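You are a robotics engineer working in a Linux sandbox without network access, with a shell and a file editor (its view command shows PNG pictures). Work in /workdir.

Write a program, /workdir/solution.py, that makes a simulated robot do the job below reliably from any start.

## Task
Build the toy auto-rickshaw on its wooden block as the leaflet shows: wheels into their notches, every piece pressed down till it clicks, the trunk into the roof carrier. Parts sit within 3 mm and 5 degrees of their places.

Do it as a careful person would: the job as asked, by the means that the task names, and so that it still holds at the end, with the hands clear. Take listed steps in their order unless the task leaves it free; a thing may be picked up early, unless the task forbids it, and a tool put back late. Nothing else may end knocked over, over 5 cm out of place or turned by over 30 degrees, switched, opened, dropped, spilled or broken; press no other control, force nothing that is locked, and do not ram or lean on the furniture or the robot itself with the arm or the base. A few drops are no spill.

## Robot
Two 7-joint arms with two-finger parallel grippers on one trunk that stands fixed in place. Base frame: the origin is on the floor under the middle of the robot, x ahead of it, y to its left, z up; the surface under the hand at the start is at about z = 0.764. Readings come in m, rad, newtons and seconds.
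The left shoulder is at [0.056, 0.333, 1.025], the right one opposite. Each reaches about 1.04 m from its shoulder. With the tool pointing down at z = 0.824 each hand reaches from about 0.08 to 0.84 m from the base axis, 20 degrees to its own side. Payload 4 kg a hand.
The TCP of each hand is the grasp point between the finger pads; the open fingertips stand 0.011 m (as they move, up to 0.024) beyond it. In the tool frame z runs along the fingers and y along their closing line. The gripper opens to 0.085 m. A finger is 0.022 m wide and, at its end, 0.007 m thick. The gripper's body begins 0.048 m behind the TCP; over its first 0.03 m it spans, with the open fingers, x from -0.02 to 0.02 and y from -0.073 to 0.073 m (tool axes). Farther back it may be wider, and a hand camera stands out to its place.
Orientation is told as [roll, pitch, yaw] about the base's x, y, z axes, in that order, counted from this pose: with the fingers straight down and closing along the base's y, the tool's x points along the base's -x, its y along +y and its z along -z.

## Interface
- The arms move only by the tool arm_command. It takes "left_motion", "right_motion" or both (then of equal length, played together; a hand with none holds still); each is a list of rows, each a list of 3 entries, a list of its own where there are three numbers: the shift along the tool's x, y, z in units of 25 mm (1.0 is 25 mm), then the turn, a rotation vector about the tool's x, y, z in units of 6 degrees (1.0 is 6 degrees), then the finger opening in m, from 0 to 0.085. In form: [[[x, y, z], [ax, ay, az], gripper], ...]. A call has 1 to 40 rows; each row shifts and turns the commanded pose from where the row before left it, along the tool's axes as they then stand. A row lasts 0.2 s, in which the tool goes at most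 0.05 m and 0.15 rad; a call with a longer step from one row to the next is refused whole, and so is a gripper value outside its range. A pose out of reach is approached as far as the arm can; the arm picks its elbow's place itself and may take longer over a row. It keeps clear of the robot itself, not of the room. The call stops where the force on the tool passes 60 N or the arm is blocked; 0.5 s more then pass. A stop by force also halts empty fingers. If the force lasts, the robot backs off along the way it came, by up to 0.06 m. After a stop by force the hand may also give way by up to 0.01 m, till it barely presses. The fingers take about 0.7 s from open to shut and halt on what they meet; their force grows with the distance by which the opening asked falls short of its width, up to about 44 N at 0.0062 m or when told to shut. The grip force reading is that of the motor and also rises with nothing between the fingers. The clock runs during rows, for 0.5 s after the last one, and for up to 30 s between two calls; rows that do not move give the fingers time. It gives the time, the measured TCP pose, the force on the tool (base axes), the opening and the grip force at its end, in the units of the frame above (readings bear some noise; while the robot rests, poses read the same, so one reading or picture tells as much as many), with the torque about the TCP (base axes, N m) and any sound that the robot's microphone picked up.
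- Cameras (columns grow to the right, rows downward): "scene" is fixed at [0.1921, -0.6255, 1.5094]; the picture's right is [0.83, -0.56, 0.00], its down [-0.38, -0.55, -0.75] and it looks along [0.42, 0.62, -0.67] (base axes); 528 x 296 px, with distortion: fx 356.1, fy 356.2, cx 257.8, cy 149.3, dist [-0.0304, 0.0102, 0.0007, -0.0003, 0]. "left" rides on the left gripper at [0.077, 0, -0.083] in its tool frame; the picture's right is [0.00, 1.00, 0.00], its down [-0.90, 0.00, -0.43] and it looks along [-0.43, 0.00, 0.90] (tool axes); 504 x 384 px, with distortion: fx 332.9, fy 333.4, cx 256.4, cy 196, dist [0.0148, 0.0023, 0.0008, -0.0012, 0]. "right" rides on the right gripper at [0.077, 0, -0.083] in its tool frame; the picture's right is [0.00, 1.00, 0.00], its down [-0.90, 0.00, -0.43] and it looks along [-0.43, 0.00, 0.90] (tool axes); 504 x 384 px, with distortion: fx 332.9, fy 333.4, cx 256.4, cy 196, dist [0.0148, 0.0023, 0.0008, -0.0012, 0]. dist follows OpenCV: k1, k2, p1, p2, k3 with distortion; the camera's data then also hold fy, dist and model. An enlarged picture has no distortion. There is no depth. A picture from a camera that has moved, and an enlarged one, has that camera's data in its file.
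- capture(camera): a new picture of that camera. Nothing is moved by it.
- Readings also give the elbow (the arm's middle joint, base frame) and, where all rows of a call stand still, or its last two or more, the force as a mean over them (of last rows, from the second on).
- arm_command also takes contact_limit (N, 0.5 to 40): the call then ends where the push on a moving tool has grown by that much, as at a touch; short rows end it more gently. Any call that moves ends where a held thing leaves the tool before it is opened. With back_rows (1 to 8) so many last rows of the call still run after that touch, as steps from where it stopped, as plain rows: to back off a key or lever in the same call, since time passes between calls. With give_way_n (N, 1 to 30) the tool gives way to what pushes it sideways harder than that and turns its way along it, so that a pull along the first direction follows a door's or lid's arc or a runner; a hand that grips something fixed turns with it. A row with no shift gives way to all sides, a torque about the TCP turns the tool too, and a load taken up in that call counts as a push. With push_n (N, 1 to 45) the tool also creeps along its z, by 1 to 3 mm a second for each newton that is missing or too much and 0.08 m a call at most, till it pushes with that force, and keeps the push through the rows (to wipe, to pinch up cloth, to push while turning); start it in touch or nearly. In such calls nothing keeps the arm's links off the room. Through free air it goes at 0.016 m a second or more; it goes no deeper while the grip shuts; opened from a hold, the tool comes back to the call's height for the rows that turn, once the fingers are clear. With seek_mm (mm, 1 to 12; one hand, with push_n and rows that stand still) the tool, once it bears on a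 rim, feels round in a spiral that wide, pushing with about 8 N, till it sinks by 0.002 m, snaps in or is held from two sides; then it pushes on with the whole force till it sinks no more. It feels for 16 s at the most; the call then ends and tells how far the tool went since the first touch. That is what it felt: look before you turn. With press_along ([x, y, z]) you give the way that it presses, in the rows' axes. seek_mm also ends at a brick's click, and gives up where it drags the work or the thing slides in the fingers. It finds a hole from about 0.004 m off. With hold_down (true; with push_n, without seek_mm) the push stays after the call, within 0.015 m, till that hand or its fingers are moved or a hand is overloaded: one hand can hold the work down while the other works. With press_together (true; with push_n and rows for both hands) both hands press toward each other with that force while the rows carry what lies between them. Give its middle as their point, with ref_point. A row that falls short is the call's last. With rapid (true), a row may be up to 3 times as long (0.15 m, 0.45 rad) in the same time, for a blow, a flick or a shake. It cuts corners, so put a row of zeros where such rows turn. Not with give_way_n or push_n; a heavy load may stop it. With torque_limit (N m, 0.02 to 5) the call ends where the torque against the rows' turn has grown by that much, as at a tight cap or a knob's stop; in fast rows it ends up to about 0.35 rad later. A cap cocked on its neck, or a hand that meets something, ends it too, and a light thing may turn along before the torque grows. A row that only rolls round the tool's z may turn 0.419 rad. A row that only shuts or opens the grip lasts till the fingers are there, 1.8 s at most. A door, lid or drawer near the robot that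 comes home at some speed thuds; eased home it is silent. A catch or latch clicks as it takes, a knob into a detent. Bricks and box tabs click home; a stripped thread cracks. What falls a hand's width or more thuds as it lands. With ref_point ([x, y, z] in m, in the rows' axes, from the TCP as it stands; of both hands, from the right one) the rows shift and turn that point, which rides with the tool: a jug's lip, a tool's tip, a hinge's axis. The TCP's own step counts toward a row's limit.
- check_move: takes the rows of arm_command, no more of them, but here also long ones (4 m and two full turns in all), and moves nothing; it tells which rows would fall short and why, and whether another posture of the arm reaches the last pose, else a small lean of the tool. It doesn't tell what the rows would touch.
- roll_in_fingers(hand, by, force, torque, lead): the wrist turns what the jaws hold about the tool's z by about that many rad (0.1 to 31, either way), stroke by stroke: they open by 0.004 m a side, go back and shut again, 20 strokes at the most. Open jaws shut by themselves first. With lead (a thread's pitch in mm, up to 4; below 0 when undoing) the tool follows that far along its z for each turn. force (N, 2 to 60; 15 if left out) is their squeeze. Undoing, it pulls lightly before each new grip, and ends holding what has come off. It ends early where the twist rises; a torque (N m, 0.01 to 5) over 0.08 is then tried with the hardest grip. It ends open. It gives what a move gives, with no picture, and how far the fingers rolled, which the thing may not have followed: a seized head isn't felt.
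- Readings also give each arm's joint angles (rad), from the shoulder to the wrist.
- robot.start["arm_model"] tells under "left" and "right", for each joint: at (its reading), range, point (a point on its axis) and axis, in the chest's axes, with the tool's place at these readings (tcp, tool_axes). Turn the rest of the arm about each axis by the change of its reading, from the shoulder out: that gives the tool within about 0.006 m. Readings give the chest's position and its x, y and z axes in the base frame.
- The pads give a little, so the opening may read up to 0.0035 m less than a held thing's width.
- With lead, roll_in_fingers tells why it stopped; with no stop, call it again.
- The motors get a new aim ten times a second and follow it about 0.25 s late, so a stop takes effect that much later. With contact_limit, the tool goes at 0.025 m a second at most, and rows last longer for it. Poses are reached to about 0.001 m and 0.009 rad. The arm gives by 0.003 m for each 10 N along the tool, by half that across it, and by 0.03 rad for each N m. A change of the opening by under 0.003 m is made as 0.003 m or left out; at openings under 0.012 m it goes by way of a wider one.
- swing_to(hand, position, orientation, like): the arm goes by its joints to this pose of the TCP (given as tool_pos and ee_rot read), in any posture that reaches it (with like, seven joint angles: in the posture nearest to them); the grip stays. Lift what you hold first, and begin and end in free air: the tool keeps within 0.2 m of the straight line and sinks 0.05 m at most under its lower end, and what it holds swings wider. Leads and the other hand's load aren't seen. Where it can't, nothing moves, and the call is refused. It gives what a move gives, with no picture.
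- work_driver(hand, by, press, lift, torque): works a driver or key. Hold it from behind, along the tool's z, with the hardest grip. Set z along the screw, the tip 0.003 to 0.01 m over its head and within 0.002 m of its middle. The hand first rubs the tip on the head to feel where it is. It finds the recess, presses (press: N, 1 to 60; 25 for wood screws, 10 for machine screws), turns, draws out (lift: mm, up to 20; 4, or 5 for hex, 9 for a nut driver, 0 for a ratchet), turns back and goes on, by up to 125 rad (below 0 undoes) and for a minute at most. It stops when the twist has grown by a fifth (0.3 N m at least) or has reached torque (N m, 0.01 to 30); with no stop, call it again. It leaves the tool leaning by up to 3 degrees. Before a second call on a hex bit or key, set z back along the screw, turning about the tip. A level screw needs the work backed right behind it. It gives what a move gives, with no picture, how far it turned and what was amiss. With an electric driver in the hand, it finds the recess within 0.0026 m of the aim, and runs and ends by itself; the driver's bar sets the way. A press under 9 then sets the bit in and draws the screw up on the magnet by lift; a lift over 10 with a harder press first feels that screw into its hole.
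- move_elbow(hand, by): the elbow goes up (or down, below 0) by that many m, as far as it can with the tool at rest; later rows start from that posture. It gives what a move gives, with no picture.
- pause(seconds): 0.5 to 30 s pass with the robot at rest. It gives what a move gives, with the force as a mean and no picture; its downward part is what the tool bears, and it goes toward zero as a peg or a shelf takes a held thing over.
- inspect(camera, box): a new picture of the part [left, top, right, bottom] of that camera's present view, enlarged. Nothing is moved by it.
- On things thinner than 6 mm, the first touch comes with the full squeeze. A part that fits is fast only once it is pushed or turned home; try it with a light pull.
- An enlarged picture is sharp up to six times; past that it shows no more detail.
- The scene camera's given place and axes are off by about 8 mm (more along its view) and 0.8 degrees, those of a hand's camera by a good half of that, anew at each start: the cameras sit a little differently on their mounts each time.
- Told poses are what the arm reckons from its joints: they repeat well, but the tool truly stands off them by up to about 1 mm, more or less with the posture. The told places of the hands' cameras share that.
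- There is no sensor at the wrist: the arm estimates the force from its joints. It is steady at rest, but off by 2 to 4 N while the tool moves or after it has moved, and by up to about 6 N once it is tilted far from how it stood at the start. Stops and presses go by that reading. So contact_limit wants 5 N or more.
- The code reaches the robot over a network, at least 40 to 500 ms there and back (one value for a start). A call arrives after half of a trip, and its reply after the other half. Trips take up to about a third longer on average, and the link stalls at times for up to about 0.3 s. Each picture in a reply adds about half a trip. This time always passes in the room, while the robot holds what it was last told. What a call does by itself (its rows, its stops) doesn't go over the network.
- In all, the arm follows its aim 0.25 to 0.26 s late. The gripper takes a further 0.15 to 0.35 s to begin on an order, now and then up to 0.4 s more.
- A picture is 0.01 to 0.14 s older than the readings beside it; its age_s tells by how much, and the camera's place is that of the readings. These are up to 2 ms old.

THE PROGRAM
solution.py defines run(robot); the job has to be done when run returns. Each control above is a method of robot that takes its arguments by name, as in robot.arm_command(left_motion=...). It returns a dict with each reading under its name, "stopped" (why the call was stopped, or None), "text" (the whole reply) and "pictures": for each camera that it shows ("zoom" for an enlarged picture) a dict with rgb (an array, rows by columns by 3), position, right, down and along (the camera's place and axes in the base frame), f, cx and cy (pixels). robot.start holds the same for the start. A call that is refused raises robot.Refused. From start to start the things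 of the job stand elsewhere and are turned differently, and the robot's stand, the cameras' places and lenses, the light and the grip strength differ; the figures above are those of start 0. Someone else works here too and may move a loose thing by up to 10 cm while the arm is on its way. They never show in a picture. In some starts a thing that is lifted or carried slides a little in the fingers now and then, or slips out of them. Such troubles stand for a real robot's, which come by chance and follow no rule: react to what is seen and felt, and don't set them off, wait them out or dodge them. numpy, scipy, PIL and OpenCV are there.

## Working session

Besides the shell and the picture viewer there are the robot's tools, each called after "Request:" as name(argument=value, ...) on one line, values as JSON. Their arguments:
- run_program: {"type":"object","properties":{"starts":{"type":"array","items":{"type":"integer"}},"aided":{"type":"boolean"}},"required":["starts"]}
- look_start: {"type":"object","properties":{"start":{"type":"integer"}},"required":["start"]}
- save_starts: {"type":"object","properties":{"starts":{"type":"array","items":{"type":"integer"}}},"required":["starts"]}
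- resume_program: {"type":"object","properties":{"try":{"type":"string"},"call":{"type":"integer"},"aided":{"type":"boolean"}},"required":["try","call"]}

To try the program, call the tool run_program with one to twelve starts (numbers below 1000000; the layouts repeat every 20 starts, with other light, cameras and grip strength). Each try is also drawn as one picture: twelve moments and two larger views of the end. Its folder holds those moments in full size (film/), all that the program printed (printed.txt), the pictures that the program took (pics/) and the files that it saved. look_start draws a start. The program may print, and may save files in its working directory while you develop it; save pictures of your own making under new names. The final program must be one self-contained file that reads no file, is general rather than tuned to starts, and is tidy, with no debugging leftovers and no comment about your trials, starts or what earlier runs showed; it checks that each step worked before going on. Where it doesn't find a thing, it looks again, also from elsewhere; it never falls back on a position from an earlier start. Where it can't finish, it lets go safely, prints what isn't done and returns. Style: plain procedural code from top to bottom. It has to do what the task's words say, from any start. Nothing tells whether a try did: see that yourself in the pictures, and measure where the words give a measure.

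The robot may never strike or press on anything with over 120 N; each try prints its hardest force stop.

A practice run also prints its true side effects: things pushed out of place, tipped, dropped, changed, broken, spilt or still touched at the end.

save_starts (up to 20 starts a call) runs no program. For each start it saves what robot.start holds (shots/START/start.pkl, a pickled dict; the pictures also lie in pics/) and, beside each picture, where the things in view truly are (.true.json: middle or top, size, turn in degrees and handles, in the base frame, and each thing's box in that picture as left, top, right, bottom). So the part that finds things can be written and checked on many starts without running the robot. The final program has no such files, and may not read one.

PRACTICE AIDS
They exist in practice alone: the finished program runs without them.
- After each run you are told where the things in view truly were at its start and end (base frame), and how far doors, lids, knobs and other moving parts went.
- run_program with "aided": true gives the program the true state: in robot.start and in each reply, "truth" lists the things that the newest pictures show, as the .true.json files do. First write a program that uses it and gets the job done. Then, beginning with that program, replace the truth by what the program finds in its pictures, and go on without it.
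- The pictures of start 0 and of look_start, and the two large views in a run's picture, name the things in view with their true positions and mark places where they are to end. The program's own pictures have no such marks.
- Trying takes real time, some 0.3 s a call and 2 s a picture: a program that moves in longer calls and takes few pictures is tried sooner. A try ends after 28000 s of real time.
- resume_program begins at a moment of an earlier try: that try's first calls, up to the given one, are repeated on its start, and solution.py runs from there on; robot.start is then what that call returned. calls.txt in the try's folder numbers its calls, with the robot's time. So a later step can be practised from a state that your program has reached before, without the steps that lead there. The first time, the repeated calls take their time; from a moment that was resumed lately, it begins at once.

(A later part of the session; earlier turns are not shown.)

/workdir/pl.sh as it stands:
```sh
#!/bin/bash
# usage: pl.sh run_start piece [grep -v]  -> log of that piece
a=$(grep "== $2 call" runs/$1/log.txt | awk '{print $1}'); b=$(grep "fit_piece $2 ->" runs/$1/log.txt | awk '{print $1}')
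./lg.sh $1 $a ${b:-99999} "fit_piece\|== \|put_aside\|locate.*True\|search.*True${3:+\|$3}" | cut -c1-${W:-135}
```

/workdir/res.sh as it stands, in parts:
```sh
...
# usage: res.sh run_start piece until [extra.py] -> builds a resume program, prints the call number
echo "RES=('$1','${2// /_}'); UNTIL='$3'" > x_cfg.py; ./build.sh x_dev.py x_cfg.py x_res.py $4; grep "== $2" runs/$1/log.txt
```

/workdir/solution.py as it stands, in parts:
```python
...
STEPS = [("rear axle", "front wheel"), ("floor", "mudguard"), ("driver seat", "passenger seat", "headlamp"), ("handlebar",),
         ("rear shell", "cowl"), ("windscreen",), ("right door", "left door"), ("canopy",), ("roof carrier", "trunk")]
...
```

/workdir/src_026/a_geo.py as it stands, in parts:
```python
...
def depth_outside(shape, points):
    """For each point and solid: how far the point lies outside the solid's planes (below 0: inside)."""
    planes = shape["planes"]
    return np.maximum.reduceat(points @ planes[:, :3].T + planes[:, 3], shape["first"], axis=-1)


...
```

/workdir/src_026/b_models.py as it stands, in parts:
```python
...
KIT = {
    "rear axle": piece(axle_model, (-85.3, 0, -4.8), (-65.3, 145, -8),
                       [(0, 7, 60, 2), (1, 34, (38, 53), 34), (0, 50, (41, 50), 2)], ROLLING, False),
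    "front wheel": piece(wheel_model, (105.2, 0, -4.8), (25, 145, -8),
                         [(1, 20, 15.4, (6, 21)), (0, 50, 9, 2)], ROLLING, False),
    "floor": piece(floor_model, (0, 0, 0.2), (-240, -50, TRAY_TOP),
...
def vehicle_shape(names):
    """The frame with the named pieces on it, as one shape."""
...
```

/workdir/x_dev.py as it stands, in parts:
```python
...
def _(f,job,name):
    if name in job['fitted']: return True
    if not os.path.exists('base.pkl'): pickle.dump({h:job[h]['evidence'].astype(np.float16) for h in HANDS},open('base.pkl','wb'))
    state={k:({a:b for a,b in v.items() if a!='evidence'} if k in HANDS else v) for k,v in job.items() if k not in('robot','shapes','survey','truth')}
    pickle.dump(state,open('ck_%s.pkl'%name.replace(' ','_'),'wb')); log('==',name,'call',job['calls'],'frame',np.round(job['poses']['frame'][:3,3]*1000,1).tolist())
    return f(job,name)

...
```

```bash
cd /workdir && dmesg 2>/dev/null | tail -20; cat runs/026_start164/printed.txt | wc; ls -la runs/026_start164/ | head -40; cat src/a_geo.py src/f_world.py
```

```text
      0       0       0
total 14468
drwxr-xr-x   4 agent agent     4096 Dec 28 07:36 .
drwxr-xr-x 101 agent agent     4096 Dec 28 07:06 ..
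-rw-r--r--   1 agent agent 12480235 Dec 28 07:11 base.pkl
-rw-r--r--   1 agent agent    12813 Jan  1  1970 calls.txt
-rw-r--r--   1 agent agent    64608 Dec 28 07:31 ck_canopy.pkl
-rw-r--r--   1 agent agent    44471 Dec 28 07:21 ck_cowl.pkl
-rw-r--r--   1 agent agent    30634 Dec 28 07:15 ck_driver_seat.pkl
-rw-r--r--   1 agent agent    26134 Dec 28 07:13 ck_floor.pkl
-rw-r--r--   1 agent agent    21842 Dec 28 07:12 ck_front_wheel.pkl
-rw-r--r--   1 agent agent    39705 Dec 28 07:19 ck_handlebar.pkl
-rw-r--r--   1 agent agent    35517 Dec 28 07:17 ck_headlamp.pkl
-rw-r--r--   1 agent agent    54451 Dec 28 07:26 ck_left_door.pkl
-rw-r--r--   1 agent agent    28307 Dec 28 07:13 ck_mudguard.pkl
-rw-r--r--   1 agent agent    32976 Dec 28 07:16 ck_passenger_seat.pkl
-rw-r--r--   1 agent agent    17326 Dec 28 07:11 ck_rear_axle.pkl
-rw-r--r--   1 agent agent    42134 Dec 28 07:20 ck_rear_shell.pkl
-rw-r--r--   1 agent agent    51114 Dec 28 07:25 ck_right_door.pkl
-rw-r--r--   1 agent agent    48756 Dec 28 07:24 ck_windscreen.pkl
drwxr-xr-x   2 agent agent     4096 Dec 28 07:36 film
-rw-r--r--   1 agent agent  1560635 Jan  1  1970 film.png
-rw-r--r--   1 agent agent    18378 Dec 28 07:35 log.txt
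drwxr-xr-x   2 agent agent    20480 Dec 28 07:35 pics
-rw-r--r--   1 agent agent        0 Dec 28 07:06 printed.txt
-rw-r--r--   1 agent agent   129457 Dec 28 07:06 solution.py
# ---------------------------------------------------------------- rigid motions

EX, EY, EZ = np.eye(3)
MM = 0.001


def unit(v):
    return v / np.maximum(np.linalg.norm(v, axis=-1, keepdims=True), 1e-12)


def rotation(vector):
    return Rotation.from_rotvec(vector).as_matrix()


def rotation_vector(R):
    return Rotation.from_matrix(R).as_rotvec()


def about(axis, degrees):
    return rotation(np.multiply.outer(np.radians(degrees), axis))


def turn_between(a, b):
    """Rotation vector of the shortest turn that takes direction a to direction b."""
    axis = np.cross(a, b)
    sine = np.linalg.norm(axis)
    if sine < 1e-9:
        axis = np.cross(a, EX if abs(a[0]) < 0.9 else EY)
    return unit(axis) * np.arctan2(sine, a @ b)


def rigid(R=np.eye(3), p=(0, 0, 0)):
    T = np.eye(4)
    T[:3, :3], T[:3, 3] = R, p
    return T


def offset(x, y, z):
    """A shift given in millimetres."""
    return rigid(p=np.array([x, y, z]) * MM)


def inverse(T):
    return rigid(T[:3, :3].T, -T[:3, :3].T @ T[:3, 3])


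def carry(T, points):
    return points @ T[:3, :3].T + T[:3, 3]


def shifted(T, vector):
    return rigid(T[:3, :3], T[:3, 3] + vector)


def nudged(T, step, pivot):
    """T shifted by step[:3] and turned by step[3:] about the pivot."""
    R = rotation(step[3:])
    return rigid(R, pivot + step[:3] - R @ pivot) @ T


def angle_between(A, B):
    return np.degrees(np.arccos(np.clip((np.trace(A[:3, :3].T @ B[:3, :3]) - 1) / 2, -1, 1)))


def distance_between(A, B):
    return np.linalg.norm(A[:3, 3] - B[:3, 3])


def sphere_points(count):
    k = np.arange(count) + 0.5
    z, a = 1 - 2 * k / count, k * np.pi * (3 - np.sqrt(5))
    return np.stack([np.sqrt(1 - z * z) * np.cos(a), np.sqrt(1 - z * z) * np.sin(a), z], 1)


# ---------------------------------------------------------------- shapes made of convex solids (given in mm)

COLOURS = ["green", "black", "red", "yellow", "blue", "white", "grey", "tan", "chrome", "wood", "walnut", "paper"]


def solid(points, colour, radius=0.0):
    """The convex hull of the points, grown by a radius that rounds its edges."""
    points = np.array(points, float) * MM
    hull = ConvexHull(points)
    planes, face = np.unique(np.round(hull.equations, 7) + 0.0, axis=0, return_inverse=True)
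    edges = []
    for i, corners in enumerate(hull.simplices):
        for k, j in enumerate(hull.neighbors[i]):
            a, b = planes[face[i], :3], planes[face[j], :3]
            if i < j and a @ b < 0.99999:
                edges.append([*points[np.delete(corners, k)], a, b])
    return dict(planes=planes, edges=np.array(edges), corners=points[hull.vertices], colour=COLOURS.index(colour),
                radius=radius * MM, facets=points[hull.simplices], facet_normals=hull.equations[:, :3])


def moved(body, shift):
    """The solid, shifted by a vector in metres."""
    planes = body["planes"] - np.outer(body["planes"][:, :3] @ shift, [0, 0, 0, 1])
    return dict(body, planes=planes, edges=body["edges"] + np.outer([1, 1, 0, 0], shift), corners=body["corners"] + shift,
                facets=body["facets"] + shift)


def span(extent):
    """A (from, to) pair stays as it is; a single number is a width about zero."""
    return (-extent / 2, extent / 2) if np.isscalar(extent) else tuple(sorted(extent))


def box(x, y, z, colour, radius=0.0):
    sides = [(low + radius, high - radius) for low, high in map(span, (x, y, z))]
    return solid(list(itertools.product(*sides)), colour, radius)


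def prism(outline, y, colour):
    """An outline in x and z, drawn out along y."""
    return solid([(x, side, z) for x, z in outline for side in span(y)], colour)


def turned(axis, profile, colour, centre=(0, 0, 0), sides=24):
    """A solid of revolution; the profile lists (place on the axis, radius)."""
    a = np.arange(sides) * 2 * np.pi / sides
    grow = 2 / (1 + np.cos(np.pi / sides))
    rings = [np.stack([np.full(sides, h), grow * r * np.cos(a), grow * r * np.sin(a)], 1) for h, r in profile]
    return solid(np.roll(np.vstack(rings), axis, 1) + centre, colour)


def peg(x, y, colour):
    """The peg with a chamfered tip under a part's origin."""
    return solid([(i * (x / 2 - c), j * (y / 2 - c), z) for z, c in ((0, 0), (-6.1, 0), (-7.3, 1.2))
                  for i in (-1, 1) for j in (-1, 1)], colour)


def mouth(centre, x, y, axis=2):
    """The rim of a rectangular opening in a face whose outward normal is +axis."""
    u, v, n = np.roll(np.eye(3), 2 - axis, 1)
    c = np.array(centre) * MM
    return [[c + (s * a * p - b * q) * MM / 2, c + (s * a * p + b * q) * MM / 2, n, -s * a]
            for a, p, b, q in ((u, x, v, y), (v, y, u, x)) for s in (-1, 1)]


def depth_outside(shape, points):
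    """For each point and solid: how far the point lies outside the solid's planes (below 0: inside)."""
    planes = shape["planes"]
    return np.maximum.reduceat(points @ planes[:, :3].T + planes[:, 3], shape["first"], axis=-1)


def build_shape(solids, rims=(), pitch=2.0):
    """Joins solids into a shape with sample points on its outer edges and on its skin."""
    planes = [s["planes"] - [0, 0, 0, s["radius"]] for s in solids]
    shape = dict(planes=np.vstack(planes), first=np.cumsum([0] + [len(p) for p in planes[:-1]]),
                 radii=np.array([s["radius"] for s in solids]), colours=np.array([s["colour"] for s in solids]))
    shape["plane_radii"] = np.repeat(shape["radii"], [len(p) for p in planes])
    shape["outlines"] = [np.unique(np.vstack([s["corners"] + s["radius"] * d for d in (EX, EY, EZ, -EX, -EY, -EZ)]), axis=0)
                         for s in solids]
    corners = np.vstack(shape["outlines"])
    shape["hull"] = corners[ConvexHull(corners).vertices]
    shape["bounds"] = np.array([corners.min(0), corners.max(0)])
    shape["middle"] = shape["bounds"].mean(0)
    shape["reach"] = np.linalg.norm(corners - shape["middle"], axis=1).max()

    rows = []
    groups = [(s["edges"], s["radius"], s["colour"], 0) for s in solids] + [(rims, 0.0, solids[0]["colour"], 1)]
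    for edges, radius, colour, is_rim in groups:
        for a, b, n1, n2 in edges:
            length = np.linalg.norm(b - a)
            count = max(1, int(length / (pitch * MM)))
            if length > 1.4 * MM:
                rows += [[*(a + (b - a) * (k + 0.5) / count), *((b - a) / length), *n1, *n2, radius, colour, is_rim]
                         for k in range(count)]
    rows = np.array(rows)
    p, along, n1, n2 = np.split(rows[:, :12], 4, axis=1)
    radius, colour, is_rim = rows[:, 12], rows[:, 13].astype(int), rows[:, 14] > 0
    outer = p + unit(n1 + n2) * radius[:, None]
    keep = depth_outside(shape, outer).min(1) > -0.1 * MM - 0.3 * radius
    shape["probes"] = np.vstack([corners, outer[keep & ~is_rim]])
    covered = np.ones(len(p), bool)
    for n, other in ((n1, n2), (n2, n1)):
        beyond = unit(other - n * (other * n).sum(1, keepdims=True)) * 0.4 * MM
        under = depth_outside(shape, p + beyond - n * 0.1 * MM) < 0
        open_above = depth_outside(shape, p + beyond + n * 0.1 * MM).min(1) > 0
        seam = (under & (shape["colours"] == colour[:, None])).any(1) & open_above & ((n * other).sum(1) < 0.9)
        keep &= ~seam | (radius > 0)
        covered &= depth_outside(shape, p - beyond + n * 0.1 * MM).min(1) < 0
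    keep = (keep & (~covered | (radius > 0))) | is_rim
    shape["edge"] = dict(p=p[keep], along=along[keep], n1=n1[keep], n2=n2[keep], radius=radius[keep],
                         colour=colour[keep], rim=is_rim[keep], sharp=(n1 * n2).sum(1)[keep] < 0.85)

    random = np.random.default_rng(0)
    skin = []
    for s in solids:
        a, b, c = s["facets"].transpose(1, 0, 2)
        area = np.linalg.norm(np.cross(b - a, c - a), axis=1) / 2
        pick = random.choice(len(area), int(area.sum() / (pitch * MM) ** 2) + 1, p=area / area.sum())
        w = random.dirichlet(np.ones(3), len(pick))
        n = s["facet_normals"][pick]
        skin.append(np.c_[(s["facets"][pick] * w[:, :, None]).sum(1) + n * s["radius"], n, np.full(len(n), s["colour"])])
    skin = random.permutation(np.vstack(skin))
    skin = skin[depth_outside(shape, skin[:, :3] + skin[:, 3:6] * 0.2 * MM).min(1) > 0]
    shape["skin"] = dict(p=skin[:, :3], n=skin[:, 3:6], colour=skin[:, 6].astype(int), lot=random.random(len(skin)),
                         area=(pitch * MM) ** 2)
    return shape


def hidden(shape, eye, points, shrink=0.25 * MM):
    """Which of the points the shape hides from the eye (all in the shape's own axes)."""
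    normals = shape["planes"][:, :3].astype(np.float32)
    at_eye = (normals @ eye + shape["planes"][:, 3] + shrink + 0.45 * shape["plane_radii"]).astype(np.float32)
    slope = (points - eye).astype(np.float32) @ normals.T
    slope[slope == 0] = 1e-12
    t = -at_eye / slope
    enter = np.maximum.reduceat(np.where(slope < 0, t, 0), shape["first"], axis=1)
    leave = np.minimum.reduceat(np.where(slope > 0, t, 1), shape["first"], axis=1)
    return (enter < leave).any(1)


def visible_edges(shape, eye):
    """The edge samples seen from the eye: points, directions, outward normals, colours, outline flags."""
    e = shape["edge"]
    sight = eye - e["p"]
    front1, front2 = (e["n1"] * sight).sum(1) > 0, (e["n2"] * sight).sum(1) > 0
    outline = (front1 != front2) & ~e["rim"]
    use = np.flatnonzero(np.where(e["rim"], front1, outline | (front1 & front2 & e["sharp"])))
    mean = unit(e["n1"][use] + e["n2"][use])
    out = unit(np.cross(e["along"][use], sight[use]))
    out *= np.where((out * mean).sum(1, keepdims=True) < 0, -1, 1)
    p = e["p"][use] + np.where(outline[use, None], out, mean) * e["radius"][use, None]
    seen = ~hidden(shape, eye, p)
    use = use[seen]
    return dict(p=p[seen], along=e["along"][use], out=out[seen], colour=e["colour"][use], outline=outline[use],
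                soft=~outline[use] & (e["radius"][use] > 1.2 * MM))


def visible_skin(shape, eye, count):
    """Skin samples spread evenly over what the eye sees of the shape, their colours and the area seen."""
    s = shape["skin"]
    facing = np.flatnonzero((unit(eye - s["p"]) * s["n"]).sum(1) > s["lot"])
    tried = facing[:2 * count]
    use = tried[~hidden(shape, eye, s["p"][tried])]
    return s["p"][use[:count]], s["colour"][use[:count]], len(facing) * len(use) / max(len(tried), 1) * s["area"]


def clearance(shape, T, others, limit):
    """The least gap between the shape and the other (shape, pose) things, looked at up to the limit only."""
    gap = limit
    middle = carry(T, shape["middle"])
    for other, U in others:
        local = (middle - U[:3, 3]) @ U[:3, :3]
        if np.linalg.norm(local - np.clip(local, *other["bounds"])) > shape["reach"] + limit:
            continue
        between = inverse(U) @ T
        for body, points in ((other, carry(between, shape["probes"])),
                             (shape, carry(inverse(between), other["probes"]))):
            near = ((points > body["bounds"][0] - limit) & (points < body["bounds"][1] + limit)).all(1)
            if near.any():
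                gap = min(gap, depth_outside(body, points[near]).min())
    return gap
# ---------------------------------------------------------------- what is known about the room

def table_model():
    return [box(4000, 4000, (-100, 0), "wood")], []


@functools.cache
def keep_out_zones():
    """Room beside and behind the board (in its axes) where other household things may stand."""
    zones = [box(2000, (480, 900), (TABLE_TOP, 260), "wood"),
             *pair(lambda s: box((s * 520, s * 1000), (160, 480), (TABLE_TOP, 130), "wood")),
             *pair(lambda s: box((s * 660, s * 1000), (-100, 160), (TABLE_TOP, 150), "wood"))]
    return [build_shape([zone], pitch=2000.0) for zone in zones]


def start_job(robot):
    job = dict(robot=robot, table=0.764, poses={}, fitted=[], clicked=False, survey=[], last_seen={},
               shapes={name: shape_of(entry["model"]) for name, entry in KIT.items()})
    job["shapes"].update(frame=shape_of(frame_model), board=shape_of(board_model, 4.0), leaflet=shape_of(leaflet_model, 6.0))
    job["shapes"]["vehicle"] = job["shapes"]["frame"]
    job.update({hand: dict(opening=WIDEST, holds=None, stays=True, shunned=[]) for hand in HANDS})
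    take_reading(job, robot.start)
    for hand in HANDS:
        arm, picture = job[hand], robot.start["pictures"][hand]
        arm["lens"] = dict(f=picture["f"], c=np.array([picture["cx"], picture["cy"]]),
                           size=np.array(picture["rgb"].shape[1::-1]))
        arm["pairs"] = [(arm["reading"], camera_pose(picture))]
        match_told_poses(arm)
        arm["mount"] = arm["told_mount"]
    return job


def fast_pieces(job):
    return tuple(name for name in job["fitted"] if KIT[name]["clicks"])


def known_things(job, without=()):
    """The (shape, pose) of all that is known to stand about; "vehicle" names the frame with what is fast on it."""
    without = [*without, "frame", *fast_pieces(job)] if "vehicle" in without else without
    return [(job["shapes"][name], T) for name, T in job["poses"].items() if name not in without]


def hand_things(job, hand):
    """The hand where it stands and the piece in it."""
    arm = job[hand]
    load = [(job["shapes"][arm["holds"]], arm["tool"] @ arm["grip"])] if arm["holds"] else []
    return [(shape, arm["tool"]) for shape in hand_shapes(arm["width"])] + load


def obstacles(job, without=()):
    zones = [(zone, job["poses"]["board"]) for zone in keep_out_zones()] if job["poses"] else []
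    return [(shape_of(table_model, 2000.0), rigid(p=EZ * job["table"])), *zones, *known_things(job, without)]


def forget(job, name, T):
    """Notes that the piece, last seen at this pose, has to be looked for."""
    job["poses"].pop(name, None)
    job["last_seen"][name] = carry(T, job["shapes"][name]["middle"])


def shift_board(job, frame):
    """Notes a new pose of the frame. The board is loose, and all that stands on it has gone along."""
    change, board = levelled(frame @ inverse(job["poses"]["frame"])), inverse(job["poses"]["board"])
    low, high = job["shapes"]["board"]["bounds"][:, :2]
    for name, T in job["poses"].items():
        place = (board @ T)[:2, 3]
        if (low < place).all() and (place < high).all():
            job["poses"][name] = change @ T
```

```bash
cd /workdir && grep -n "def vehicle_shape" -A14 src/b_models.py; grep -n "functools.cache\|lru_cache" -A1 src/*.py; cat h.py; cat > t40.py <<'E'
import resource,time,tracemalloc
import numpy as np
src=open('solution.py').read().split('import pickle,time,traceback')[0]
exec(src)
order=[n for n in itertools.chain(*STEPS) if KIT[n]['clicks']]
tracemalloc.start()
for k in range(1,len(order)+1):
    tracemalloc.reset_peak(); t=time.time()
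    s=vehicle_shape(tuple(order[:k]))
    print(order[k-1],len(s['planes']),len(s['skin']['p']),len(s['probes']),'peak MB %.0f now %.0f'%(tracemalloc.get_traced_memory()[1]/1e6,tracemalloc.get_traced_memory()[0]/1e6),'%.1fs'%(time.time()-t), resource.getrusage(0).ru_maxrss//1000)
E
OMP_NUM_THREADS=1 python t40.py
```

```text
190:def vehicle_shape(names):
191-    """The frame with the named pieces on it, as one shape."""
192-    solids, rims = frame_model()
193-    for name in names:
194-        shift, (bodies, openings) = KIT[name]["place"][:3, 3], KIT[name]["model"]()
195-        solids += [moved(body, shift) for body in bodies]
196-        rims += [[a + shift, b + shift, *normals] for a, b, *normals in openings]
197-    return build_shape(solids, rims)
198-
199-
200-# ---------------------------------------------------------------- the gripper (tool axes)
201-
202-PAD_WIDTH, PAD_LENGTH, WIDEST = 22, 37.5, 85
203-
204-
src/b_models.py:184:@functools.cache
src/b_models.py-185-def shape_of(model, pitch=2.0):
--
src/b_models.py:189:@functools.cache
src/b_models.py-190-def vehicle_shape(names):
--
src/b_models.py:218:@functools.cache
src/b_models.py-219-def finger_shape(opening):
--
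src/f_world.py:7:@functools.cache
src/f_world.py-8-def keep_out_zones():
--
src/g_scan.py:15:@functools.cache
src/g_scan.py-16-def outlooks(model):
--
src/i_find.py:91:@functools.cache
src/i_find.py-92-def all_turns(name):
--
src/k_grasp.py:6:@functools.cache
src/k_grasp.py-7-def grasps_of(name):
--
src/k_grasp.py:36:@functools.cache
src/k_grasp.py-37-def rests_of(name):
--
src/k_grasp.py:195:    @functools.cache
src/k_grasp.py-196-    def meeting(hand, first, last):
--
src/k_grasp.py:240:    room_at_start = functools.cache(lambda g: finger_room((shape, start), start @ grasps[g], widths[g], things + giving))
src/k_grasp.py:241:    room_at_home = functools.cache(lambda t, g: room(homes[t], g)[0])
src/k_grasp.py-242-    picking = np.array([poorness + reach_cost(job, hand, start @ grasps, widths) + (np.inf if hand == giver else 0)
--
src/k_grasp.py:268:    @functools.cache
src/k_grasp.py-269-    def stops(r):
--
src/k_grasp.py:277:    @functools.cache
src/k_grasp.py-278-    def best_stop(hand, r, t, g):
# offline harness
import glob,pickle,time,sys,json,os
for _f in sorted(glob.glob('/workdir/src/*.py')): exec(compile(open(_f).read(),_f,'exec'))
from show import grid
np.set_printoptions(precision=2,suppress=True,linewidth=190)
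RUNS={int(r.split('start')[1])%20:r for r in glob.glob('/workdir/runs/01[234]_start*') if os.path.exists(r+'/survey.pkl')}
def load(k):
    D=pickle.load(open(RUNS[k]+'/survey.pkl','rb'))
    job=dict(table=0.764,poses={},fitted=[],survey=[],leaflet=[],shapes={n:shape_of(e['model']) for n,e in KIT.items()},F=D['F'])
    job['shapes'].update(frame=shape_of(frame_model),board=shape_of(board_model,4.0),leaflet=shape_of(leaflet_model,6.0))
    V={}
    for h in HANDS:
        arm=job[h]=dict(lens=D['lens'][h],opening=85,holds=None,shunned=[],pairs=[D['start'][h]]+[(p['reading'],p['told']) for p in D['pics'].values() if p['hand']==h])
        match_told_poses(arm); arm['mount']=arm['told_mount']
    if os.path.exists(f'/workdir/cache/cal{k}.pkl'):
        c=pickle.load(open(f'/workdir/cache/cal{k}.pkl','rb'))
        for h in HANDS: job[h]['mount']=c[h]
        job['poses'].update(c['poses'])
    for n,p in D['pics'].items():
        v=dict(make_view(dict(rgb=cv2.imdecode(p['jpg'],1),f=p['f'],cx=p['c'][0],cy=p['c'][1])),hand=p['hand'],told=p['told'],width=min(85,p['width']),name=n)
        place_view(job[p['hand']],v); V[n]=v
    return job,V
def draw(v,items,blockers=(),gam=0.7):
    im=(255*(v['rgb'][...,::-1]/255.)**gam).astype('u1').copy()
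    for sh,T in items:
        e=edges_in_view(sh,T,v,blockers,3000)
        if not len(e['p']): continue
        for (x,y),o in zip(project(v,carry(T,e['p']))[0],e['outline']): cv2.circle(im,(int(x*8),int(y*8)),5,(255,0,255) if o else (255,255,0),-1,cv2.LINE_AA,3)
    return im
TRUTH={}
_n=None
for _l in open('/workdir/tab.txt'):
    if not _l.startswith(' '): _n=_l.strip(); continue
    _a=_l.replace('[',' ').replace(']',' ').replace(',',' ').split()
    TRUTH.setdefault((_n,int(_a[0])),[]).append([float(x) for x in _a[1:11]])
NAMES={'rear axle':'rear axle','front wheel':'front wheel','floor':'toy floor','mudguard':'front mudguard','headlamp':'toy headlamp','driver seat':'driver seat','passenger seat':'passenger seat','handlebar':'toy handlebar','rear shell':'rear shell','cowl':'front cowl','windscreen':'toy windscreen','right door':'grille door','left door':'grille door','canopy':'toy canopy','roof carrier':'roof carrier','trunk':'toy trunk'}
def in_pocket(job,k,n):
    P=job['F']@KIT[n]['pocket']; c=carry(P,job['shapes'][n]['middle'])
    return any(np.linalg.norm(np.array(t[:3])-c)<0.004 and abs(t[6]+90)<3 and t[7]<5 for t in TRUTH.get((NAMES[n],k),[]))

def load_dump(run,start):
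    D=pickle.load(open(f'/workdir/runs/{run}_start{start}/dump.pkl','rb'))
    job=dict(table=D['table'],poses=dict(D['poses']),fitted=[],survey=[],clicks=0,shapes={n:shape_of(e['model']) for n,e in KIT.items()})
    job['shapes'].update(frame=shape_of(frame_model),board=shape_of(board_model,4.0),leaflet=shape_of(leaflet_model,6.0))
    job['shapes']['vehicle']=job['shapes']['frame']; job['last_seen']={}
    for h in HANDS: job[h]=dict(D[h],holds=None,shunned=[])
    class Lazy(dict):
        def __missing__(s,i):
            p=D['pics'][i]
            v=dict(make_view(dict(rgb=cv2.imdecode(p['jpg'],1),f=p['f'],cx=p['c'][0],cy=p['c'][1])),hand=p['hand'],told=p['told'],width=min(85,p['width']),id=i,poses=p['poses'],holds=p['holds'],grip=p['grip'])
            v['other']=p.get('other'); v['fitted']=p.get('fitted')
            place_view(job[p['hand']],v,[(x,p['other'][0]) for x in hand_shapes(p['other'][1])] if 'other' in p else ()); s[i]=v; return v
    V=Lazy(); job['survey']=[V[i] for i in D['survey']]; job['npics']=len(D['pics'])
    keep=job['poses']; job['poses']={n:keep['board']@e['pocket'] for n,e in KIT.items()}|{n:keep[n] for n in('board','frame')}
    for h in HANDS if D["survey"] else (): learn_backdrop(job,h,[v for v in job["survey"][:-2] if v["hand"]==h])
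    job['poses']=keep
    return job,V
def fmt(job,a):
    D=inverse(job['poses']['board'])@a
    return '<%.1f %.1f %.1f|%.1f %.1f %.1f>'%(*D[:3,3]*1000,*Rotation.from_matrix(D[:3,:3]).as_euler('xyz',degrees=True))
floor 126 16178 3098 peak MB 50 now 2 0.8s 153
mudguard 171 19415 3957 peak MB 81 now 3 1.0s 194
driver seat 187 19799 4167 peak MB 93 now 5 1.1s 208
passenger seat 209 21294 4697 peak MB 117 now 8 1.2s 235
headlamp 325 21730 5362 peak MB 183 now 10 1.6s 313
handlebar 395 22686 6257 peak MB 230 now 12 1.7s 371
rear shell 471 31382 8105 peak MB 374 now 15 2.6s 475
cowl 511 33633 8829 peak MB 442 now 19 2.8s 557
windscreen 545 34709 9445 peak MB 488 now 23 2.5s 608
right door 567 38429 10049 peak MB 553 now 26 2.8s 675
left door 589 42146 10653 peak MB 622 now 31 3.4s 747
canopy 618 54558 11733 peak MB 790 now 36 4.4s 906
roof carrier 658 55857 12619 peak MB 891 now 42 8.6s 999
```

```bash
cd /workdir && python - <<'E'
p='src/a_geo.py'; s=open(p).read()
s=s.replace('''    planes = shape["planes"]
    return np.maximum.reduceat(points @ planes[:, :3].T + planes[:, 3], shape["first"], axis=-1)
''','''    planes = shape["planes"]
    if len(points) > 1 and points.size * len(planes) > 3e6:
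        return np.concatenate([depth_outside(shape, half) for half in np.array_split(points, 2)])
    return np.maximum.reduceat(points @ planes[:, :3].T + planes[:, 3], shape["first"], axis=-1)
''')
open(p,'w').write(s)
p='x_dev.py'; s=open(p).read()
s=s.replace("import pickle,time,","import resource,pickle,time,").replace("'call',job['calls'],'frame'","'call',job['calls'],'rss',resource.getrusage(0).ru_maxrss//1000,'frame'")
open(p,'w').write(s)
E
grep -n "depth_outside" src/*.py | grep -v a_geo; ./build.sh x_dev.py; OMP_NUM_THREADS=1 python t40.py | tail -3; ./pl.sh 026_start229 "roof carrier" | head -150
```

```text
src/k_grasp.py:43:    centre = cloud[depth_outside(shape, cloud).min(1) < 0].mean(0)
left door 589 42146 10653 peak MB 104 now 31 3.1s 252
canopy 618 54558 11733 peak MB 129 now 36 3.2s 292
roof carrier 658 55857 12619 peak MB 148 now 42 3.8s 318
1178 press_home canopy -> left
1178 PLAN roof carrier <108.2 195.4 -26.0|-0.1 -0.4 95.3> r w54 come66 go66 tilt 0>0 tip(-0 0 5) 1s
1190 track v244 0.86 (-2.8 -0.5 0.1|-0.1 0.9 0)
1201 !  13 (right hand): the held thing left the tool
1201 insert roof carrier -> False
1266 study roof carrier v248.. False 0.0736 None
1282 study roof carrier v251.. True 0.762 <56.2 133.2 -11.5|-179.6 12.2 -25.4>
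1282 PLAN roof carrier <56.2 133.2 -11.5|-179.6 12.2 -25.4> r w54 come66 go66 tilt 57>45 tip(-11 0 10) STOP <240.9 30.5 9.0|170.0 -90.0
1296 track v254 0.83 (1.0 0.4 -0.1|-0.2 0.1 0)
1303 NOPATH right <60.9 131.3 10.0|179.0 -57.1 155.3> <236.7 31.3 37.1|-180.0 45.0 170.0>
1303 NOPATH right <60.9 131.3 10.0|179.0 -57.1 155.3> <236.7 31.3 37.1|-180.0 45.0 170.0>
1303 set_down roof carrier -> False
1305 NOPATH right <60.9 131.3 9.7|179.1 -57.1 155.3> <-350.9 88.0 33.9|179.0 -57.1 155.3>
1305 NOPATH right <60.9 131.3 9.7|179.1 -57.1 155.3> <-350.9 88.0 33.9|179.0 -57.1 155.3>
1306 NOPATH right <60.9 131.3 9.7|179.1 -57.1 155.3> <-350.9 -62.0 23.9|179.0 -57.1 155.3>
1306 NOPATH right <60.9 131.3 9.7|179.1 -57.1 155.3> <-350.9 -62.0 23.9|179.0 -57.1 155.3>
1308 NOPATH right <60.9 131.3 9.7|179.1 -57.1 155.3> <-350.9 -17.0 23.9|179.0 -57.1 155.3>
1308 NOPATH right <60.9 131.3 9.7|179.1 -57.1 155.3> <-350.9 -17.0 23.9|179.0 -57.1 155.3>
1310 NOPATH right <60.9 131.3 9.7|179.1 -57.1 155.3> <-350.9 28.0 23.9|179.0 -57.1 155.3>
1310 NOPATH right <60.9 131.3 9.7|179.1 -57.1 155.3> <-350.9 28.0 23.9|179.0 -57.1 155.3>
1311 NOPATH right <60.9 131.3 9.7|179.1 -57.1 155.3> <-350.9 133.0 33.9|179.0 -57.1 155.3>
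1311 NOPATH right <60.9 131.3 9.7|179.1 -57.1 155.3> <-350.9 133.0 33.9|179.0 -57.1 155.3>
1313 NOPATH right <60.9 131.3 9.7|179.1 -57.1 155.3> <-320.9 58.0 53.9|179.0 -57.1 155.3>
1313 NOPATH right <60.9 131.3 9.7|179.1 -57.1 155.3> <-320.9 58.0 53.9|179.0 -57.1 155.3>
1314 NOPATH right <60.9 131.2 9.7|179.1 -57.1 155.3> <-305.9 103.0 63.9|179.0 -57.1 155.3>
1314 NOPATH right <60.9 131.2 9.7|179.1 -57.1 155.3> <-305.9 103.0 63.9|179.0 -57.1 155.3>
1316 NOPATH right <60.9 131.3 9.7|179.1 -57.1 155.3> <-305.9 -62.0 23.9|179.0 -57.1 155.3>
1316 NOPATH right <60.9 131.3 9.7|179.1 -57.1 155.3> <-305.9 -62.0 23.9|179.0 -57.1 155.3>
1318 NOPATH right <60.9 131.3 9.7|179.1 -57.1 155.3> <-305.9 -17.0 53.9|179.0 -57.1 155.3>
1318 NOPATH right <60.9 131.3 9.7|179.1 -57.1 155.3> <-305.9 -17.0 53.9|179.0 -57.1 155.3>
1319 NOPATH right <60.9 131.3 9.7|179.1 -57.1 155.3> <279.1 118.0 23.9|179.0 -57.1 155.3>
1319 NOPATH right <60.9 131.3 9.7|179.1 -57.1 155.3> <279.1 118.0 23.9|179.0 -57.1 155.3>
1320 NOPATH right <60.9 131.2 9.7|179.1 -57.1 155.3> <-290.9 28.0 73.9|179.0 -57.1 155.3>
1320 NOPATH right <60.9 131.2 9.7|179.1 -57.1 155.3> <-290.9 28.0 73.9|179.0 -57.1 155.3>
1322 NOPATH right <60.9 131.3 9.7|179.1 -57.1 155.3> <-275.9 133.0 83.9|179.0 -57.1 155.3>
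1322 NOPATH right <60.9 131.3 9.7|179.1 -57.1 155.3> <-275.9 133.0 83.9|179.0 -57.1 155.3>
1324 NOPATH right <60.9 131.3 9.7|179.1 -57.1 155.3> <-275.9 73.0 83.9|179.0 -57.1 155.3>
1324 NOPATH right <60.9 131.3 9.7|179.1 -57.1 155.3> <-275.9 73.0 83.9|179.0 -57.1 155.3>
1325 NOPATH right <60.9 131.3 9.7|179.1 -57.1 155.3> <324.1 133.0 23.9|179.0 -57.1 155.3>
1325 NOPATH right <60.9 131.3 9.7|179.1 -57.1 155.3> <324.1 133.0 23.9|179.0 -57.1 155.3>
1327 NOPATH right <60.9 131.3 9.7|179.1 -57.1 155.3> <234.1 133.0 23.9|179.0 -57.1 155.3>
1327 NOPATH right <60.9 131.3 9.7|179.1 -57.1 155.3> <234.1 133.0 23.9|179.0 -57.1 155.3>
1328 NOPATH right <60.9 131.3 9.7|179.1 -57.1 155.3> <279.1 73.0 23.9|179.0 -57.1 155.3>
1328 NOPATH right <60.9 131.3 9.7|179.1 -57.1 155.3> <279.1 73.0 23.9|179.0 -57.1 155.3>
1330 NOPATH right <60.9 131.3 9.7|179.1 -57.1 155.3> <-260.9 -62.0 23.9|179.0 -57.1 155.3>
1330 NOPATH right <60.9 131.3 9.7|179.1 -57.1 155.3> <-260.9 -62.0 23.9|179.0 -57.1 155.3>
1332 NOPATH right <60.9 131.3 9.7|179.1 -57.1 155.3> <-260.9 -17.0 113.9|179.0 -57.1 155.3>
1332 NOPATH right <60.9 131.3 9.7|179.1 -57.1 155.3> <-260.9 -17.0 113.9|179.0 -57.1 155.3>
1333 NOPATH right <60.9 131.3 9.7|179.1 -57.1 155.3> <279.1 -62.0 23.9|179.0 -57.1 155.3>
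1333 NOPATH right <60.9 131.3 9.7|179.1 -57.1 155.3> <279.1 -62.0 23.9|179.0 -57.1 155.3>
1334 NOPATH right <60.9 131.3 9.7|179.1 -57.1 155.3> <-230.9 133.0 113.9|179.0 -57.1 155.3>
1334 NOPATH right <60.9 131.3 9.7|179.1 -57.1 155.3> <-230.9 133.0 113.9|179.0 -57.1 155.3>
1336 NOPATH right <60.9 131.3 9.7|179.1 -57.1 155.3> <279.1 28.0 23.9|179.0 -57.1 155.3>
1336 NOPATH right <60.9 131.3 9.7|179.1 -57.1 155.3> <279.1 28.0 23.9|179.0 -57.1 155.3>
1338 NOPATH right <60.9 131.3 9.7|179.1 -57.1 155.3> <279.1 -17.0 23.9|179.0 -57.1 155.3>
1338 NOPATH right <60.9 131.3 9.7|179.1 -57.1 155.3> <279.1 -17.0 23.9|179.0 -57.1 155.3>
1339 NOPATH right <60.9 131.3 9.7|179.1 -57.1 155.3> <-245.9 28.0 123.9|179.0 -57.1 155.3>
1339 NOPATH right <60.9 131.3 9.7|179.1 -57.1 155.3> <-245.9 28.0 123.9|179.0 -57.1 155.3>
1341 NOPATH right <60.9 131.3 9.7|179.1 -57.1 155.3> <234.1 88.0 23.9|179.0 -57.1 155.3>
1341 NOPATH right <60.9 131.3 9.7|179.1 -57.1 155.3> <234.1 88.0 23.9|179.0 -57.1 155.3>
1366 study roof carrier v258.. True 0.801 <57.2 133.3 -12.3|-179.6 12.1 -24.7>
1366 PLAN roof carrier <57.2 133.3 -12.3|-179.6 12.1 -24.7> r w54 come66 go66 tilt 57>45 tip(-11 0 10) STOP <270.9 60.5 9.0|170.0 -90.0
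1380 track v261 0.84 (0.3 0.3 -0.2|-0.3 -0.3 0)
1387 NOPATH right <61.9 131.1 9.3|-179.7 -57.4 154.8> <266.5 61.3 37.4|-180.0 45.0 170.0>
1387 NOPATH right <61.9 131.1 9.3|-179.7 -57.4 154.8> <266.5 61.3 37.4|-180.0 45.0 170.0>
1387 set_down roof carrier -> False
1388 NOPATH right <61.9 131.1 9.1|-179.7 -57.4 154.7> <-350.5 87.9 34.0|-179.7 -57.4 154.8>
1388 NOPATH right <61.9 131.1 9.1|-179.7 -57.4 154.7> <-350.5 87.9 34.0|-179.7 -57.4 154.8>
1390 NOPATH right <61.9 131.1 9.1|-179.7 -57.4 154.7> <-350.5 -62.1 24.0|-179.7 -57.4 154.8>
1390 NOPATH right <61.9 131.1 9.1|-179.7 -57.4 154.7> <-350.5 -62.1 24.0|-179.7 -57.4 154.8>
1392 NOPATH right <61.9 131.1 9.1|-179.7 -57.4 154.7> <-350.5 -17.1 24.0|-179.7 -57.4 154.8>
1392 NOPATH right <61.9 131.1 9.1|-179.7 -57.4 154.7> <-350.5 -17.1 24.0|-179.7 -57.4 154.8>
1393 NOPATH right <61.9 131.1 9.1|-179.7 -57.4 154.7> <-350.5 27.9 34.0|-179.7 -57.4 154.8>
1393 NOPATH right <61.9 131.1 9.1|-179.7 -57.4 154.7> <-350.5 27.9 34.0|-179.7 -57.4 154.8>
1395 NOPATH right <61.9 131.1 9.1|-179.7 -57.4 154.7> <-350.5 132.9 34.0|-179.7 -57.4 154.8>
1395 NOPATH right <61.9 131.1 9.1|-179.7 -57.4 154.7> <-350.5 132.9 34.0|-179.7 -57.4 154.8>
1396 NOPATH right <61.9 131.1 9.1|-179.7 -57.4 154.7> <-320.5 57.9 54.0|-179.7 -57.4 154.8>
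1396 NOPATH right <61.9 131.1 9.1|-179.7 -57.4 154.7> <-320.5 57.9 54.0|-179.7 -57.4 154.8>
1398 NOPATH right <61.9 131.1 9.1|-179.7 -57.4 154.7> <-305.5 102.9 64.0|-179.7 -57.4 154.8>
1398 NOPATH right <61.9 131.1 9.1|-179.7 -57.4 154.7> <-305.5 102.9 64.0|-179.7 -57.4 154.8>
1399 NOPATH right <61.9 131.1 9.1|-179.7 -57.4 154.7> <-305.5 -62.1 24.0|-179.7 -57.4 154.8>
1399 NOPATH right <61.9 131.1 9.1|-179.7 -57.4 154.7> <-305.5 -62.1 24.0|-179.7 -57.4 154.8>
1401 NOPATH right <61.9 131.1 9.1|-179.7 -57.4 154.7> <-305.5 -17.1 64.0|-179.7 -57.4 154.8>
1401 NOPATH right <61.9 131.1 9.1|-179.7 -57.4 154.7> <-305.5 -17.1 64.0|-179.7 -57.4 154.8>
1403 NOPATH right <61.9 131.1 9.1|-179.7 -57.4 154.7> <279.5 117.9 24.0|-179.7 -57.4 154.8>
1403 NOPATH right <61.9 131.1 9.1|-179.7 -57.4 154.7> <279.5 117.9 24.0|-179.7 -57.4 154.8>
1404 NOPATH right <61.9 131.1 9.1|-179.7 -57.4 154.7> <-290.5 27.9 74.0|-179.7 -57.4 154.8>
1404 NOPATH right <61.9 131.1 9.1|-179.7 -57.4 154.7> <-290.5 27.9 74.0|-179.7 -57.4 154.8>
1406 NOPATH right <61.9 131.1 9.1|-179.7 -57.4 154.7> <-275.5 132.9 94.0|-179.7 -57.4 154.8>
1406 NOPATH right <61.9 131.1 9.1|-179.7 -57.4 154.7> <-275.5 132.9 94.0|-179.7 -57.4 154.8>
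1407 NOPATH right <61.9 131.1 9.1|-179.7 -57.4 154.7> <-275.5 72.9 104.0|-179.7 -57.4 154.8>
1407 NOPATH right <61.9 131.1 9.1|-179.7 -57.4 154.7> <-275.5 72.9 104.0|-179.7 -57.4 154.8>
1409 NOPATH right <61.9 131.1 9.1|-179.7 -57.4 154.7> <324.5 132.9 24.0|-179.7 -57.4 154.8>
1409 NOPATH right <61.9 131.1 9.1|-179.7 -57.4 154.7> <324.5 132.9 24.0|-179.7 -57.4 154.8>
1410 NOPATH right <61.9 131.1 9.1|-179.7 -57.4 154.7> <234.5 132.9 24.0|-179.7 -57.4 154.8>
1410 NOPATH right <61.9 131.1 9.1|-179.7 -57.4 154.7> <234.5 132.9 24.0|-179.7 -57.4 154.8>
1412 NOPATH right <61.9 131.1 9.1|-179.7 -57.4 154.7> <279.5 72.9 24.0|-179.7 -57.4 154.8>
1412 NOPATH right <61.9 131.1 9.1|-179.7 -57.4 154.7> <279.5 72.9 24.0|-179.7 -57.4 154.8>
1413 NOPATH right <61.8 131.1 9.1|-179.7 -57.4 154.7> <-260.5 -62.1 44.0|-179.7 -57.4 154.8>
1413 NOPATH right <61.8 131.1 9.1|-179.7 -57.4 154.7> <-260.5 -62.1 44.0|-179.7 -57.4 154.8>
1415 NOPATH right <61.9 131.1 9.1|-179.7 -57.4 154.7> <-260.5 -17.1 114.0|-179.7 -57.4 154.8>
1415 NOPATH right <61.9 131.1 9.1|-179.7 -57.4 154.7> <-260.5 -17.1 114.0|-179.7 -57.4 154.8>
1416 NOPATH right <61.9 131.1 9.1|-179.7 -57.4 154.7> <279.5 -62.1 24.0|-179.7 -57.4 154.8>
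1416 NOPATH right <61.9 131.1 9.1|-179.7 -57.4 154.7> <279.5 -62.1 24.0|-179.7 -57.4 154.8>
1418 NOPATH right <61.9 131.1 9.1|-179.7 -57.4 154.7> <-230.5 132.9 114.0|-179.7 -57.4 154.8>
1418 NOPATH right <61.9 131.1 9.1|-179.7 -57.4 154.7> <-230.5 132.9 114.0|-179.7 -57.4 154.8>
1419 NOPATH right <61.9 131.1 9.1|-179.7 -57.4 154.7> <279.5 27.9 24.0|-179.7 -57.4 154.8>
1419 NOPATH right <61.9 131.1 9.1|-179.7 -57.4 154.7> <279.5 27.9 24.0|-179.7 -57.4 154.8>
1421 NOPATH right <61.9 131.1 9.1|-179.7 -57.4 154.7> <279.5 -17.1 24.0|-179.7 -57.4 154.8>
1421 NOPATH right <61.9 131.1 9.1|-179.7 -57.4 154.7> <279.5 -17.1 24.0|-179.7 -57.4 154.8>
1422 NOPATH right <61.9 131.1 9.1|-179.7 -57.4 154.7> <-245.5 27.9 124.0|-179.7 -57.4 154.8>
1422 NOPATH right <61.9 131.1 9.1|-179.7 -57.4 154.7> <-245.5 27.9 124.0|-179.7 -57.4 154.8>
1424 NOPATH right <61.9 131.1 9.1|-179.7 -57.4 154.7> <234.5 87.9 24.0|-179.7 -57.4 154.8>
1424 NOPATH right <61.9 131.1 9.1|-179.7 -57.4 154.7> <234.5 87.9 24.0|-179.7 -57.4 154.8>
1450 study roof carrier v265.. True 0.773 <56.9 132.8 -11.3|-179.8 12.0 -25.2>
1450 PLAN roof carrier <56.9 132.8 -11.3|-179.8 12.0 -25.2> r w54 come66 go66 tilt 57>45 tip(-11 0 10) STOP <354.1 44.5 9.0|-10.0 -90.0
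1462 track v268 0.83 (1.6 0.1 -0.2|-0.1 -0.3 0)
1469 NOPATH right <62.3 130.3 10.0|179.9 -57.2 154.5> <358.2 43.8 37.4|180.0 45.1 -10.0>
1469 NOPATH right <62.3 130.3 10.0|179.9 -57.2 154.5> <358.2 43.8 37.4|180.0 45.1 -10.0>
1469 set_down roof carrier -> False
1471 NOPATH right <62.4 130.3 9.8|179.9 -57.2 154.5> <-350.6 87.9 33.6|179.9 -57.2 154.5>
1471 NOPATH right <62.4 130.3 9.8|179.9 -57.2 154.5> <-350.6 87.9 33.6|179.9 -57.2 154.5>
1472 NOPATH right <62.3 130.3 9.8|179.9 -57.2 154.5> <-350.6 -62.1 23.6|179.9 -57.2 154.5>
1472 NOPATH right <62.3 130.3 9.8|179.9 -57.2 154.5> <-350.6 -62.1 23.6|179.9 -57.2 154.5>
1474 NOPATH right <62.3 130.3 9.8|179.9 -57.2 154.5> <-350.6 -17.1 23.6|179.9 -57.2 154.5>
1474 NOPATH right <62.3 130.3 9.8|179.9 -57.2 154.5> <-350.6 -17.1 23.6|179.9 -57.2 154.5>
1476 NOPATH right <62.4 130.3 9.8|179.9 -57.2 154.5> <-350.6 27.9 23.6|179.9 -57.2 154.5>
1476 NOPATH right <62.4 130.3 9.8|179.9 -57.2 154.5> <-350.6 27.9 23.6|179.9 -57.2 154.5>
1477 NOPATH right <62.4 130.3 9.8|179.9 -57.2 154.5> <-350.6 132.9 33.6|179.9 -57.2 154.5>
1477 NOPATH right <62.4 130.3 9.8|179.9 -57.2 154.5> <-350.6 132.9 33.6|179.9 -57.2 154.5>
1479 NOPATH right <62.4 130.3 9.8|179.9 -57.2 154.5> <-320.6 57.9 53.6|179.9 -57.2 154.5>
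1479 NOPATH right <62.4 130.3 9.8|179.9 -57.2 154.5> <-320.6 57.9 53.6|179.9 -57.2 154.5>
1480 NOPATH right <62.4 130.3 9.8|179.9 -57.2 154.5> <-305.6 102.9 63.6|179.9 -57.2 154.5>
1480 NOPATH right <62.4 130.3 9.8|179.9 -57.2 154.5> <-305.6 102.9 63.6|179.9 -57.2 154.5>
1481 NOPATH right <62.4 130.3 9.8|179.9 -57.2 154.5> <-305.6 -62.1 23.6|179.9 -57.2 154.5>
1481 NOPATH right <62.4 130.3 9.8|179.9 -57.2 154.5> <-305.6 -62.1 23.6|179.9 -57.2 154.5>
1483 NOPATH right <62.4 130.3 9.8|179.9 -57.2 154.5> <-305.6 -17.1 63.6|179.9 -57.2 154.5>
1483 NOPATH right <62.4 130.3 9.8|179.9 -57.2 154.5> <-305.6 -17.1 63.6|179.9 -57.2 154.5>
1484 NOPATH right <62.4 130.3 9.8|179.9 -57.2 154.5> <279.4 117.9 23.6|179.9 -57.2 154.5>
1484 NOPATH right <62.4 130.3 9.8|179.9 -57.2 154.5> <279.4 117.9 23.6|179.9 -57.2 154.5>
1486 NOPATH right <62.3 130.3 9.8|179.9 -57.2 154.5> <-290.6 27.9 73.6|179.9 -57.2 154.5>
1486 NOPATH right <62.3 130.3 9.8|179.9 -57.2 154.5> <-290.6 27.9 73.6|179.9 -57.2 154.5>
1487 NOPATH right <62.3 130.3 9.8|179.9 -57.2 154.5> <-275.6 132.9 93.6|179.9 -57.2 154.5>
1487 NOPATH right <62.3 130.3 9.8|179.9 -57.2 154.5> <-275.6 132.9 93.6|179.9 -57.2 154.5>
1489 NOPATH right <62.4 130.3 9.8|179.9 -57.2 154.5> <-275.6 72.9 103.6|179.9 -57.2 154.5>
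1489 NOPATH right <62.4 130.3 9.8|179.9 -57.2 154.5> <-275.6 72.9 103.6|179.9 -57.2 154.5>
1490 NOPATH right <62.3 130.3 9.8|179.9 -57.2 154.5> <324.4 132.9 23.6|179.9 -57.2 154.5>
1490 NOPATH right <62.3 130.3 9.8|179.9 -57.2 154.5> <324.4 132.9 23.6|179.9 -57.2 154.5>
1492 NOPATH right <62.3 130.3 9.8|179.9 -57.2 154.5> <234.4 132.9 23.6|179.9 -57.2 154.5>
1492 NOPATH right <62.3 130.3 9.8|179.9 -57.2 154.5> <234.4 132.9 23.6|179.9 -57.2 154.5>
```

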